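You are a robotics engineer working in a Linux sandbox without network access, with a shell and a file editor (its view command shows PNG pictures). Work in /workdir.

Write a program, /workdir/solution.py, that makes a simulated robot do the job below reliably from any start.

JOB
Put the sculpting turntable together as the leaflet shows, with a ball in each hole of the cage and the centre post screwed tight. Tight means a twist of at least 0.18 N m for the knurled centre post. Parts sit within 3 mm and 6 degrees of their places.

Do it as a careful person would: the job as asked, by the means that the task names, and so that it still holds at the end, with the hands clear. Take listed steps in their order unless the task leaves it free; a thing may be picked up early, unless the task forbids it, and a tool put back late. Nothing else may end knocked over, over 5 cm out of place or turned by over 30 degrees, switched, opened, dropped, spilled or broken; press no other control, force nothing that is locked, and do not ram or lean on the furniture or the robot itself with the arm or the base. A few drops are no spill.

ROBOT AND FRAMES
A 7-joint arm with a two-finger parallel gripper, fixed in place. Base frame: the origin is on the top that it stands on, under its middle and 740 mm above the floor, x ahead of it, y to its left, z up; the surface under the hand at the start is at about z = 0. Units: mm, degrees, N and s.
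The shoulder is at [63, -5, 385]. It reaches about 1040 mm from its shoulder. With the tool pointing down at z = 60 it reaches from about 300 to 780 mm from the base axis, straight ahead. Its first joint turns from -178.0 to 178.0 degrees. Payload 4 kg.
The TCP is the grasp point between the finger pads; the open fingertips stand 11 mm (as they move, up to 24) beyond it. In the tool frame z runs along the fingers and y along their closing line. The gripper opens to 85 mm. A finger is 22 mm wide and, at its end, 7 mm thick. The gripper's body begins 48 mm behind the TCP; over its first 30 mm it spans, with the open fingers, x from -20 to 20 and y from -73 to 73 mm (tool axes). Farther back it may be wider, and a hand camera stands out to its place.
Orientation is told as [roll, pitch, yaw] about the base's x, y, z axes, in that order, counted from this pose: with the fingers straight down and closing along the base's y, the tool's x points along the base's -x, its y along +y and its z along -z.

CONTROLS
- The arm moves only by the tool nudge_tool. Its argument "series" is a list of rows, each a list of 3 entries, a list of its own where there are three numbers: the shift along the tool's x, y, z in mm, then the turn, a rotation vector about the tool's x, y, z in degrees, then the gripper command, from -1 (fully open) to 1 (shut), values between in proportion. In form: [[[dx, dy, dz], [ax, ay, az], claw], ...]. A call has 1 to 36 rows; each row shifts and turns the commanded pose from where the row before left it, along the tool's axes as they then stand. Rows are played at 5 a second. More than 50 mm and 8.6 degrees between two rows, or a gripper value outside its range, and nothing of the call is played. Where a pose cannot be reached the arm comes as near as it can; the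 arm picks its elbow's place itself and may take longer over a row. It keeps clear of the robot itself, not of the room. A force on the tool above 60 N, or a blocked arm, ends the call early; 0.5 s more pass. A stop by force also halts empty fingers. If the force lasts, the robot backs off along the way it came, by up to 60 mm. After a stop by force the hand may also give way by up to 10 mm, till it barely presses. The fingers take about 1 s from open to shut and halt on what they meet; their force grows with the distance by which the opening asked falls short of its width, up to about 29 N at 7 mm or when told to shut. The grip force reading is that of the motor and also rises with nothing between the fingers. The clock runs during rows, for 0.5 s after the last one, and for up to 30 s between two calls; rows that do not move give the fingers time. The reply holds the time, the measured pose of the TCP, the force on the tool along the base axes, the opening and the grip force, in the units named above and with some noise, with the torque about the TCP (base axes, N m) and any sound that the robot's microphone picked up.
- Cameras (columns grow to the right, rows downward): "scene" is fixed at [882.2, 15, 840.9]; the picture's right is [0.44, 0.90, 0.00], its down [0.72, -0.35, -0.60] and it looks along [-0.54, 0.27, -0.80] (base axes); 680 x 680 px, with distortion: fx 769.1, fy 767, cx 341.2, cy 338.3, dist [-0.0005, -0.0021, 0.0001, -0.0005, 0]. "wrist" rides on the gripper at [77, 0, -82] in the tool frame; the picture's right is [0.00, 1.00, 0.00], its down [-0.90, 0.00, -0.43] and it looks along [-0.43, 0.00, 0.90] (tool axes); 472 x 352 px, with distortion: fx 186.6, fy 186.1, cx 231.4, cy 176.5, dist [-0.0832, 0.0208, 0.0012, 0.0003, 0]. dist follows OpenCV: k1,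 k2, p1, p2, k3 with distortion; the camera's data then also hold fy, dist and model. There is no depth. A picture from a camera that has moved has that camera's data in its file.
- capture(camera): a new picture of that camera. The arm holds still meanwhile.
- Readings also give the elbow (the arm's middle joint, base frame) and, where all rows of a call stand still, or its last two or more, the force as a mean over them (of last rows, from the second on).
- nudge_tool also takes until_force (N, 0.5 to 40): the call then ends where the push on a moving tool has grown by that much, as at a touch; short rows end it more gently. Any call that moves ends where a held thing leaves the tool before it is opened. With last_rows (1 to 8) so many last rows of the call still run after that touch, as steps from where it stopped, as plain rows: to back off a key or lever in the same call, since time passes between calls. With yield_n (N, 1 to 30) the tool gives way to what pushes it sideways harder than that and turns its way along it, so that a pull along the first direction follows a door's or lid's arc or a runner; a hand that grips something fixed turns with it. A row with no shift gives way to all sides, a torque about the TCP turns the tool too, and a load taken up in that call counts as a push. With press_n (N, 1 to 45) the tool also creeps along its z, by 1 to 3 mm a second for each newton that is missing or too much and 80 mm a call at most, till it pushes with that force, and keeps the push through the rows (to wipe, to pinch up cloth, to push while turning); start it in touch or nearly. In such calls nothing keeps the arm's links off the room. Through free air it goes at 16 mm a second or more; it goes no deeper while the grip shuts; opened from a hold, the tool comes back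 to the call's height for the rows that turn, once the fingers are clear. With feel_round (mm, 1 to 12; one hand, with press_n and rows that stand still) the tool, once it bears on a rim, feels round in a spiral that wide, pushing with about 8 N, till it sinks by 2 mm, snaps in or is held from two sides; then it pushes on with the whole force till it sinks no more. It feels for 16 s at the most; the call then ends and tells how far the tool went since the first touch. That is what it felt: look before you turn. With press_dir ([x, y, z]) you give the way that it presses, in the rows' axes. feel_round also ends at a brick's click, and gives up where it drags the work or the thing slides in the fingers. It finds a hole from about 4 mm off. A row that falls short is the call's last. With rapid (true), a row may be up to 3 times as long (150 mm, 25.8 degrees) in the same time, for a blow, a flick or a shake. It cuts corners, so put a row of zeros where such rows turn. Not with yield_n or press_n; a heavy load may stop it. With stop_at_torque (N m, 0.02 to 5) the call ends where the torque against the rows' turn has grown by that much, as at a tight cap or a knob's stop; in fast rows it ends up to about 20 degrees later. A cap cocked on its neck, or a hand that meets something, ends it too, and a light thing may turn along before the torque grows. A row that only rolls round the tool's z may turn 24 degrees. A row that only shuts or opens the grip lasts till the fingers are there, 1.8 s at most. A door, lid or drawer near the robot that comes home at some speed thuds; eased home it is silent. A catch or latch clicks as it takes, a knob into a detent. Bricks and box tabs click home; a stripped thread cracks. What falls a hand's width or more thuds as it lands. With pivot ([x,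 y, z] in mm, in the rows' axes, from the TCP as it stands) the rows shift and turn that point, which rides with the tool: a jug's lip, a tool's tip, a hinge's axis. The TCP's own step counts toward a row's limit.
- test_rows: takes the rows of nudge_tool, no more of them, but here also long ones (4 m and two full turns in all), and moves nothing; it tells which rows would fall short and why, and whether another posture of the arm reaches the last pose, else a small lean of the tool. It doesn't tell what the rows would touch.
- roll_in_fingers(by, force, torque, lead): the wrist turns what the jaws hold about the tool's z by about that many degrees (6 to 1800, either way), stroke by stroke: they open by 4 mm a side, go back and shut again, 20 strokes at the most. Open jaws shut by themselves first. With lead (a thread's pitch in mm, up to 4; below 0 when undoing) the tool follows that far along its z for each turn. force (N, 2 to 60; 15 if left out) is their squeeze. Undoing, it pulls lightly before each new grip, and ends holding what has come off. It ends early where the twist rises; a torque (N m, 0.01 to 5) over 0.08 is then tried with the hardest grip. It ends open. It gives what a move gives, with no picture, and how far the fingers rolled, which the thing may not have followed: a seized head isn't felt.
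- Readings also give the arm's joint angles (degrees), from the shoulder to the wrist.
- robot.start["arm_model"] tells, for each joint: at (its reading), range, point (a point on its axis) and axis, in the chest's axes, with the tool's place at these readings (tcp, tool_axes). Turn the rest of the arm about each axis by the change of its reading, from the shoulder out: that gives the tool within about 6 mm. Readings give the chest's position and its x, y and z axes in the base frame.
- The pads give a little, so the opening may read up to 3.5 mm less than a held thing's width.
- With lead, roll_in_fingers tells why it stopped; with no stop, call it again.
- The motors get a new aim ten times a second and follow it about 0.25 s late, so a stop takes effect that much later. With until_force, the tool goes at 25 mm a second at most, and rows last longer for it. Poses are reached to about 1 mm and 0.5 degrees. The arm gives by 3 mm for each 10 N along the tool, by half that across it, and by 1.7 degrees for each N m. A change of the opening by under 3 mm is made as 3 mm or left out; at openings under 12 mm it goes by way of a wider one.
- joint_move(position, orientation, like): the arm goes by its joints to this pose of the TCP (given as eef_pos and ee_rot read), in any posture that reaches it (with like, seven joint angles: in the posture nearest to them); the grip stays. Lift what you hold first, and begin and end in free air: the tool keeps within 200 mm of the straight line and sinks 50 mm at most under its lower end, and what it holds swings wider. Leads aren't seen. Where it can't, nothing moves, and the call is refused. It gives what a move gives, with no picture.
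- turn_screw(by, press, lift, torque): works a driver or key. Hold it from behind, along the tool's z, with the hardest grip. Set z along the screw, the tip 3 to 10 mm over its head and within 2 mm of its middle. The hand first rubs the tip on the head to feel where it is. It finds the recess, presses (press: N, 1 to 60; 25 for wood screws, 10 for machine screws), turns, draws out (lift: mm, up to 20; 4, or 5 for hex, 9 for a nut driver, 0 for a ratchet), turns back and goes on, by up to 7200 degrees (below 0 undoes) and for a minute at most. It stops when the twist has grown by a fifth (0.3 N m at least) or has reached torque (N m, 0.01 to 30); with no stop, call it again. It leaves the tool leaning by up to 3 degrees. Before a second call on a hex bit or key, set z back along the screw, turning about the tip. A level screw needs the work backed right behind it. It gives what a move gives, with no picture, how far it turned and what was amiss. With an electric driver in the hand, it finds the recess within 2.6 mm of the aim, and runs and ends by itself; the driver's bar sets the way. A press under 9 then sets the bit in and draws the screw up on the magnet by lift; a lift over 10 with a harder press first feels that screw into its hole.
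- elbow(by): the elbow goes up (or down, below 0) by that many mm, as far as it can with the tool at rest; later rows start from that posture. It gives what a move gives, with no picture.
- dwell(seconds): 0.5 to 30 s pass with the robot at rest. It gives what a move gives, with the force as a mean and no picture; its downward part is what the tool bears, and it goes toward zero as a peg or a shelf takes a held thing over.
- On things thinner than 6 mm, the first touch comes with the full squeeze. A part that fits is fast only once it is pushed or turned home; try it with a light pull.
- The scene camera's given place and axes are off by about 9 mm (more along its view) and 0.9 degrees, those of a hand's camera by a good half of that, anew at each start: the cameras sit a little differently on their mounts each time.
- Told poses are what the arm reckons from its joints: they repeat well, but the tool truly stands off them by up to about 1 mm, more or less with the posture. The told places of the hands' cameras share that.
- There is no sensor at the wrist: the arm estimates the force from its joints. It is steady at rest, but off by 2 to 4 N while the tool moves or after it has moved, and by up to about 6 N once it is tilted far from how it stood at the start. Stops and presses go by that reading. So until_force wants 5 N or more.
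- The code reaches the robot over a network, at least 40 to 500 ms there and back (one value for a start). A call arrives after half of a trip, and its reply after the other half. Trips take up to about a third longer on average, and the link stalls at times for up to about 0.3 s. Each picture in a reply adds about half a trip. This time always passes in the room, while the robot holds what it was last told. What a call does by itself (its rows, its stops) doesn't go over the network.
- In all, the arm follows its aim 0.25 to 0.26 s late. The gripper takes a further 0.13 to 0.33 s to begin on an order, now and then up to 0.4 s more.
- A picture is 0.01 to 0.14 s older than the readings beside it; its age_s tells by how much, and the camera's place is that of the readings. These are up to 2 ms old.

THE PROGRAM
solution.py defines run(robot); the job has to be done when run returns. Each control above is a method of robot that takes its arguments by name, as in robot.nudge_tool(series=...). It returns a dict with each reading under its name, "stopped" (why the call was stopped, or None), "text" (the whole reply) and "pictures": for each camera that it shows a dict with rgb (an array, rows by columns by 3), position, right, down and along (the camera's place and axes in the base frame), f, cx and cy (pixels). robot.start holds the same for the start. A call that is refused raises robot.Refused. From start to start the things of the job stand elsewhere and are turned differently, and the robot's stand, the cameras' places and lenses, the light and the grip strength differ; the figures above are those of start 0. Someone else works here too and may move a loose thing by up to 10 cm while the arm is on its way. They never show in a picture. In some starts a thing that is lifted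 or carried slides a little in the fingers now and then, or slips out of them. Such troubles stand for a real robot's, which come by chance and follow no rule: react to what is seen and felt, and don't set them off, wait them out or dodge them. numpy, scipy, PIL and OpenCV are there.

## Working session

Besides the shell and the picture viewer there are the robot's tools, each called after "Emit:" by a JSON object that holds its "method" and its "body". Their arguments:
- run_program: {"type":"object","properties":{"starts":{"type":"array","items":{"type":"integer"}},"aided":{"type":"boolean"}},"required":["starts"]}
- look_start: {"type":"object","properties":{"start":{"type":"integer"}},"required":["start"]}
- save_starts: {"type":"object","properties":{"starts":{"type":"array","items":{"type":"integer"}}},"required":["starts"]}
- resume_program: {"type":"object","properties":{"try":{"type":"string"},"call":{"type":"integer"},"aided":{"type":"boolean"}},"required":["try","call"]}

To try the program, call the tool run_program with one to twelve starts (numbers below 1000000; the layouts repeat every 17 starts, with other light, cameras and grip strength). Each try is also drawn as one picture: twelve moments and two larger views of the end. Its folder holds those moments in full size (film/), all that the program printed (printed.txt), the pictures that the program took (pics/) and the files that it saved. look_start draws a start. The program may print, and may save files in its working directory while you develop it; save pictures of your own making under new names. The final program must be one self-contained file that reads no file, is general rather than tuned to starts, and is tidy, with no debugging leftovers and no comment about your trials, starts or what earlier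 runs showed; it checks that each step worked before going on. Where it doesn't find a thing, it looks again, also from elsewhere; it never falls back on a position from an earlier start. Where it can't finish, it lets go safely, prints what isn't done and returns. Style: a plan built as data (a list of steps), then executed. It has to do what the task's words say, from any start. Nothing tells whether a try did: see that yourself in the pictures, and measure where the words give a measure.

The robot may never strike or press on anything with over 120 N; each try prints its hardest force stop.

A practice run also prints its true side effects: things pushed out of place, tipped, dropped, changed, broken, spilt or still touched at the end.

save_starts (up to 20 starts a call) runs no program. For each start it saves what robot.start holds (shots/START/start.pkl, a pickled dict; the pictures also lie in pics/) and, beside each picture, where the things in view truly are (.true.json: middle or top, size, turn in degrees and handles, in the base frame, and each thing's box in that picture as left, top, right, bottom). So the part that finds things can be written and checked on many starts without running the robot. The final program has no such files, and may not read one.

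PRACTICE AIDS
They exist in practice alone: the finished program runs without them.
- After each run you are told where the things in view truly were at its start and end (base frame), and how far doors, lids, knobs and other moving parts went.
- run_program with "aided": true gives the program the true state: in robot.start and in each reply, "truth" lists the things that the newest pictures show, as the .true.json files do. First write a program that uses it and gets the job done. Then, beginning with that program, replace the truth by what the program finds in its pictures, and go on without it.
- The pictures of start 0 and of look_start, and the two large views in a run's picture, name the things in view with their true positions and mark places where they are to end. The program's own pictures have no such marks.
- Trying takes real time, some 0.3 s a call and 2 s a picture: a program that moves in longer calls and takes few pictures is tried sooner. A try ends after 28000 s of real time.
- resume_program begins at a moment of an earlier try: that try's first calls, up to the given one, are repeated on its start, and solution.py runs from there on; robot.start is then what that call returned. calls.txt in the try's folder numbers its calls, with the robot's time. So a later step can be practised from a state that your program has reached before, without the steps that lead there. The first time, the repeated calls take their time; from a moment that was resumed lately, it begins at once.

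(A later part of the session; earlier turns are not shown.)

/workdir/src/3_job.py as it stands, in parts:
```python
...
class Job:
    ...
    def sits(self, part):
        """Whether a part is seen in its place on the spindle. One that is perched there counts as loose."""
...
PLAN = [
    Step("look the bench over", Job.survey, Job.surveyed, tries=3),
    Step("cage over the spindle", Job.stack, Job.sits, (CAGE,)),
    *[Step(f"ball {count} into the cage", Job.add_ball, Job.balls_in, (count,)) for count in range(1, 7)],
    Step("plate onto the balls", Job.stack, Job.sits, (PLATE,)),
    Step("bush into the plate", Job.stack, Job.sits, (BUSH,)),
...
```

View /workdir/pics/a.png

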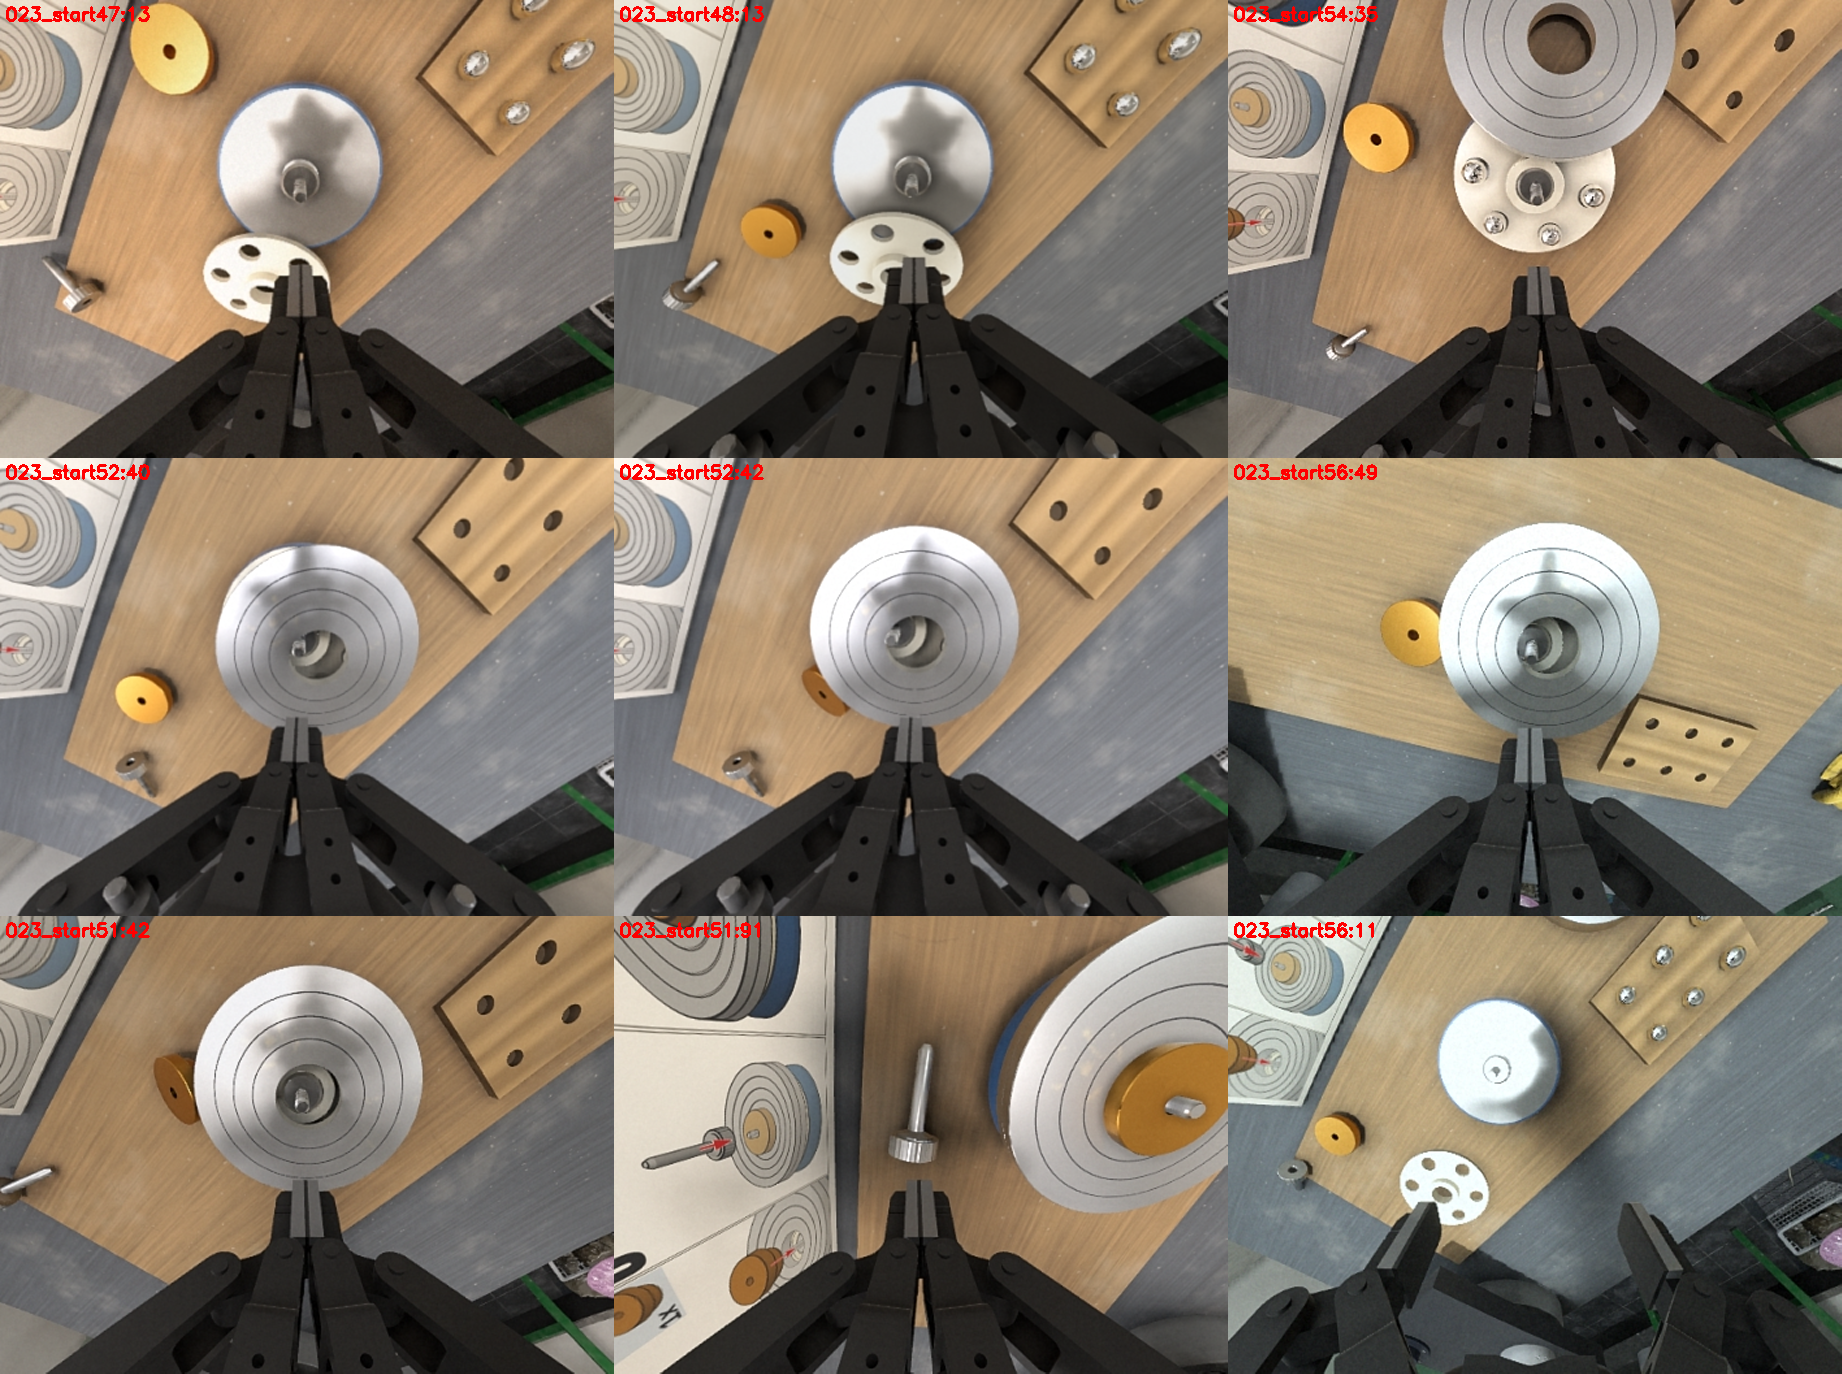

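```bash
cd /workdir
for d in runs/01[579]_start* runs/023_start*; do echo $(grep -h '^calibration' $d/moves.txt | sed -E 's/calibration \[ ?//; s/\] \[.*\]//; s/ +/ /g' | awk '{printf "%s %s %s (%.2f) | ", $4,$5,$6,$7}') $(grep '^board' $d/moves.txt | sed -E 's/.*\[(.*)\].*/\1/' | awk '{print "board",$3}'); done | column -c 200
```

```text
bash: column: command not found
```

```bash
cd /workdir && ls && wc -l src/*.py dev.py
```

```text
__pycache__
build.py
collect.py
data.py
dev.py
devlib.py
drops.json
fix0.npy
foot.py
geo1.py
geo2.py
geo3.py
lg.sh
lib0.py
mounts.pkl
pics
pr.sh
runs
shots
show.py
sm.sh
solution.py
src
src_017
src_018
start0
t0.py
t1.py
t10.py
t11.py
t12.py
t13.py
t14.py
t15.py
t16.py
t2.py
t3.py
t4.py
t5.py
t6.py
t7.py
t8.py
t9.py
vis0.py
  349 src/1_core.py
  505 src/2_see.py
  645 src/3_job.py
   49 dev.py
 1548 total
```

```bash
cd /workdir && cat src/1_core.py
```

```text
"""Assembles the sculpting turntable: cage, six balls, plate, bush, centre post.

Units are mm, degrees and N; places are in the robot's base frame.
"""
from dataclasses import dataclass, replace
from typing import Callable

import cv2
import numpy as np
from scipy.optimize import least_squares
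from scipy.spatial.transform import Rotation

# The robot.
ARM_AXIS = np.array([60.0, 0.0])
SHOULDER = np.array([60.0, 0.0, 385.0])
WRIST_BACK = 310.0                  # from the TCP to the wrist joint
WRIST_REACH = (246.0, 722.0)        # from the shoulder to the wrist joint
MAX_TWIST = 145.0                   # how far the hand is turned from the middle of its range
FULL_OPEN = 85.2
TWIST_SCATTER = 0.25                # N m: how far a single reading of the torque may be off
UP = np.array([0.0, 0.0, 1.0])
ORIGIN = np.zeros(3)


class Trouble(Exception):
    """A step did not work out; it may be tried again."""


class Lost(Trouble):
    """The part is no longer between the fingers."""


# ---------------------------------------------------------------- geometry

def wrap(angle):
    return (angle + 180.0) % 360.0 - 180.0


def unit(angle):
    """The level unit vector at this heading."""
    a = np.radians(angle)
    return np.stack([np.cos(a), np.sin(a), np.zeros_like(a)], -1)


def heading(vector):
    return float(np.degrees(np.arctan2(vector[1], vector[0])))


def at(point, z):
    return np.array([point[0], point[1], z], float)


def gap(a, b):
    """The distance of two points as seen from above."""
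    return float(np.hypot(a[0] - b[0], a[1] - b[1]))


def turn(axis, angle):
    return Rotation.from_euler(axis, angle, degrees=True).as_matrix()


def bearing(point):
    return heading(point[:2] - ARM_AXIS)


def yaw_for(point, twist):
    """The yaw that the hand has over this point when it is twisted by so much."""
    return wrap(bearing(point) + twist - 180.0)


def tip_reach(opening):
    """How far the fingertips stand beyond the TCP."""
    return -32.0 + np.sqrt(56.4 ** 2 - (opening / 2 - 6.0) ** 2)


@dataclass
class Pose:
    """A pose of the TCP: fingers down, turned by yaw, then leaned about their closing line."""
    p: np.ndarray
    yaw: float
    lean: float = 0.0

    @property
    def axes(self):
        return turn("z", self.yaw) @ np.diag([-1.0, 1.0, -1.0]) @ turn("y", self.lean)

    @property
    def twist(self):
        return wrap(180.0 + self.yaw - bearing(self.p))

    @property
    def reachable(self):
        wrist = self.p - WRIST_BACK * self.axes[:, 2]
        return (WRIST_REACH[0] <= np.linalg.norm(wrist - SHOULDER) <= WRIST_REACH[1]
                and abs(self.twist) <= MAX_TWIST)

    def shifted(self, by):
        return replace(self, p=self.p + by)

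    def level(self, z):
        return replace(self, p=at(self.p, z))

    def backed(self, by):
        """This pose, drawn back along the fingers."""
        return self.shifted(-by * self.axes[:, 2])


def way(start, goal, speed, last_joint=None):
    """Poses from the start to the goal, five a second, swinging round the arm's own axis."""
    ends = np.array([[gap(q.p, ARM_AXIS), bearing(q.p), q.p[2], q.twist, q.lean]
                     for q in (start, goal)])
    if abs(wrap(goal.twist - start.twist)) < 20.0:
        ends[0, 3] = goal.twist - wrap(goal.twist - start.twist)
    elif last_joint is not None:
        ends[0, 3] = last_joint + wrap(start.twist - last_joint)
    span = ends[1] - ends[0]
    length = np.linalg.norm([span[0], np.radians(span[1]) * ends[:, 0].max(), span[2]])
    angle = np.hypot(span[1] + span[3], span[4])
    count = int(np.ceil(max(5.0 * length / speed, angle / min(8.0, 3.0 + speed / 30), 1)))
    steps = np.ones(count) if count < 4 else np.r_[0.3, 0.7, np.ones(count - 2), 0.7, 0.3]
    poses = []
    for share in np.cumsum(steps) / steps.sum():
        radius, swing, z, twist, lean = ends[0] + share * span
        poses.append(Pose(at(ARM_AXIS, z) + radius * unit(swing), swing + twist - 180.0, lean))
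    return poses


# ---------------------------------------------------------------- the arm

class Arm:
    """Moves the hand by poses and keeps its newest readings."""

    def __init__(self, robot):
        self.robot = robot
        self.state = robot.start
        self.asked = FULL_OPEN          # the opening asked of the fingers
        self.load = None                # the width of what they hold
        self.aim_p, self.aim_axes = self.p, self.axes

    @property
    def p(self):
        return np.array(self.state["eef_pos"], float)

    @property
    def axes(self):
        return turn("xyz", self.state["ee_rot"]) @ np.diag([-1.0, 1.0, -1.0])

    @property
    def opening(self):
        return self.state["opening"]

    @property
    def claw(self):
        return float(np.clip(1.0 - 2.0 * self.asked / FULL_OPEN, -1.0, 1.0))

    @property
    def pose(self):
        """The commanded pose, as near as the readings tell it."""
        x, y, z = self.aim_axes.T
        return Pose(self.aim_p.copy(), wrap(heading(y) - 90.0),
                    float(np.degrees(np.arctan2(x[2], -z[2]))))

    @property
    def tangled(self):
        """Whether the elbow has swung far round or the wrist has flipped over."""
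        _, _, swing, _, roll, bend, _ = np.abs(self.state["joint angles"])
        return abs(self.pose.lean) < 25.0 and (swing > 70.0 or (roll > 100.0 and bend > 20.0))

    def take_reply(self, reply, in_free_air=False):
        """Notes a reply. In free air the readings only trim the commanded pose: they scatter."""
        self.state = reply
        share = 0.4 if in_free_air and not reply["stopped"] else 1.0
        off = Rotation.from_matrix(self.aim_axes.T @ self.axes).as_rotvec()
        self.aim_p = self.aim_p + share * (self.p - self.aim_p)
        self.aim_axes = self.aim_axes @ Rotation.from_rotvec(share * off).as_matrix()
        DEV.reply(self)  #dev
        fallen = "left the tool" in (reply["stopped"] or "")
        if self.load and (fallen or self.opening < 0.6 * self.load):
            self.load = None
            raise Lost("the part slipped out of the fingers")
        return reply["stopped"]

    def wait(self, seconds):
        self.take_reply(self.robot.dwell(seconds=seconds), True)

    def untangle(self):
        """Takes up the plain posture, with the hand staying where it is."""
        plain = [bearing(self.p), 30.0, 0.0, 100.0, 0.0, 50.0, self.pose.twist]
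        self.take_reply(self.robot.joint_move(position=self.p.tolist(),
                                              orientation=list(self.state["ee_rot"]), like=plain))

    def rows(self, poses):
        p, axes, rows = self.aim_p, self.aim_axes, []
        for pose in poses:
            spin = Rotation.from_matrix(axes.T @ pose.axes).as_rotvec(degrees=True)
            rows.append([(axes.T @ (pose.p - p)).tolist(), spin.tolist(), self.claw])
            p, axes = pose.p, pose.axes
        return rows

    def play(self, poses, **options):
        """Runs through the poses; returns why the arm stopped early, or None."""
        for first in range(0, len(poses), 36):
            batch = poses[first:first + 36]
            reply = self.robot.nudge_tool(series=self.rows(batch), **options)
            self.aim_p, self.aim_axes = batch[-1].p, batch[-1].axes
            if self.take_reply(reply, np.linalg.norm(batch[-1].p - reply["eef_pos"]) < 3.0):
                return reply["stopped"]
        return None

    def move(self, goal, speed=220.0):
        """Goes to a pose through free air."""
        stopped = None
        for _ in range(4):
            askew = Rotation.from_matrix(self.axes.T @ goal.axes).magnitude()
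            if np.linalg.norm(self.p - goal.p) < 2.5 and askew < 0.03:
                return
            if stopped and "force" in stopped:
                break
            stopped = self.play(way(self.pose, goal, speed, self.state["joint angles"][6]))
        raise Trouble(f"the hand did not get to {goal.p.round()}: {stopped}")

    def settle(self, goal, within=0.5):
        """Trims the hand's place over a target."""
        self.move(goal, 60.0)
        for _ in range(4):
            if gap(self.p, goal.p) <= within:
                return
            self.play([goal])

    def feel(self, goal, speed=15.0, force=7.0):
        """Goes toward a pose till something is touched; returns how much of the way is left."""
        left = np.inf
        while True:
            stopped = self.play(way(self.pose, goal, speed), until_force=force)
            before, left = left, float(np.linalg.norm(goal.p - self.p))
            if not stopped or left < 3.5 or before - left < 1.5:
                return left

    def fingers(self, opening, shift=ORIGIN):
        """Opens or shuts the fingers, shifting the hand a little meanwhile."""
        if abs(opening - self.asked) < 1.0:
            return
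        self.load, self.asked = None, opening
        self.play([self.pose.shifted(shift)] * (6 if shift.any() else 1))
        if opening > 0 and abs(self.opening - opening) > 4.0:
            self.wait(1.0)

    def grip(self, width):
        """Shuts the fingers on something of this width."""
        slack = min(4.5, 0.3 * width)
        self.fingers(0.0)
        if abs(self.opening - width) > slack:
            self.wait(0.5)
        if abs(self.opening - width) > slack:
            raise Trouble(f"the fingers closed on {self.opening} mm, not on {width} mm")
        self.load = width

    def roll(self, angle, torque, lead):
        """Screws on what stands between the open fingers; returns why it stopped early, or None."""
        reply = self.robot.roll_in_fingers(by=angle, force=20.0, torque=torque, lead=lead)
        stopped = self.take_reply(reply)
        DEV.note("rolled", self.state["fingers rolled"], self.state["strokes"], stopped)  #dev
        self.asked = self.opening
        return stopped

    def wring(self, width, least):
        """Grips a knob and turns it clockwise in small steps till it is sure to bear some twist.

        Single readings scatter, so runs of them are set against a run with open fingers.
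        Returns the twist, or None if the knob never bore that much.
        """
        def twist_at(angle):
            self.play([replace(start, yaw=start.yaw - angle)] * 3)
            return self.state["torque"][2]

        start, twists = self.pose, []
        idle = np.mean([twist_at(angle) for angle in range(2, 18, 2)])
        self.grip(width)
        for angle in range(18, 100, 2):
            twists.append(twist_at(angle) - idle)
            DEV.note("wring", angle, round(twists[-1], 2), self.state["finger_force"])  #dev
            for count in range(4, len(twists) + 1):
                mean = float(np.mean(twists[-count:]))
                if mean - TWIST_SCATTER / np.sqrt(count) >= least:
                    return mean
        return None


# ---------------------------------------------------------------- pictures

class View:
    """A picture and its camera. mount corrects the camera's told place: a shift and a turn."""

    def __init__(self, picture, mount=np.zeros(6), hand=None):
        self.lens = picture
        self.image = cv2.GaussianBlur(picture["rgb"].astype(np.float32), (0, 0), 0.7)
        u, _, vt = np.linalg.svd(np.array([picture[k] for k in ("right", "down", "along")]).T)
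        self.told = np.array(picture["position"], float), u @ vt
        self.hand = hand  #dev
        self.remount(mount)
        self.clear = np.zeros(self.image.shape[:2], np.uint8)
        self.clear[3:-3, 3:-3] = 1
        if hand:
            self.hide_hand(*hand)

    def remount(self, mount):
        origin, axes = self.told
        self.origin = origin + axes @ mount[:3]
        self.axes = axes @ Rotation.from_rotvec(mount[3:], degrees=True).as_matrix()

    def project(self, points):
        lens = self.lens
        local = (np.asarray(points, float) - self.origin) @ self.axes
        depth = np.maximum(local[..., 2], 0.4 * np.hypot(local[..., 0], local[..., 1]) + 1e-6)
        x, y = local[..., 0] / depth, local[..., 1] / depth
        k1, k2, p1, p2, k3 = lens.get("dist", np.zeros(5))
        r2 = x * x + y * y
        bulge = 1 + r2 * (k1 + r2 * (k2 + r2 * k3))
        u = x * bulge + 2 * p1 * x * y + p2 * (r2 + 2 * x * x)
        v = y * bulge + p1 * (r2 + 2 * y * y) + 2 * p2 * x * y
        return np.stack([lens["f"] * u + lens["cx"],
                         lens.get("fy", lens["f"]) * v + lens["cy"]], -1) - 0.5

    def hide(self, points, margin=2):
        """Leaves out the part of the picture that a convex body with these corners covers."""
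        hull = cv2.convexHull(np.round(self.project(points)).astype(np.int32))
        cv2.fillConvexPoly(self.clear, hull, 0)
        cv2.polylines(self.clear, [hull], True, 0, 2 * margin)

    def hide_hand(self, p, axes, opening):
        half, tip = opening / 2, tip_reach(opening)
        pad = [(11, half, tip), (11, half + 8, tip), (11, half, tip - 38), (11, half + 16, tip - 38)]
        link = [(14, half - 2, tip - 38), (14, half + 32, tip - 34), (20, 0, -58), (20, 72, -70)]
        for outline in (pad, link):
            for side in (-1, 1):
                corners = [(front * x, side * y, z) for x, y, z in outline for front in (-1, 1)]
                self.hide(p + np.array(corners) @ axes.T)
        self.clear[290:] = 0

    def colours(self, pixels):
        pixels = pixels.astype(np.float32)
        return cv2.remap(self.image, pixels[..., 0], pixels[..., 1], cv2.INTER_CUBIC,
                         borderMode=cv2.BORDER_REPLICATE)

    def shows(self, pixels):
        column, row = np.round(pixels).astype(int).reshape(-1, 2).T
        rows, columns = self.clear.shape
        seen = self.clear[np.clip(row, 0, rows - 1), np.clip(column, 0, columns - 1)]
        return seen.reshape(pixels.shape[:-1]) > 0
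```

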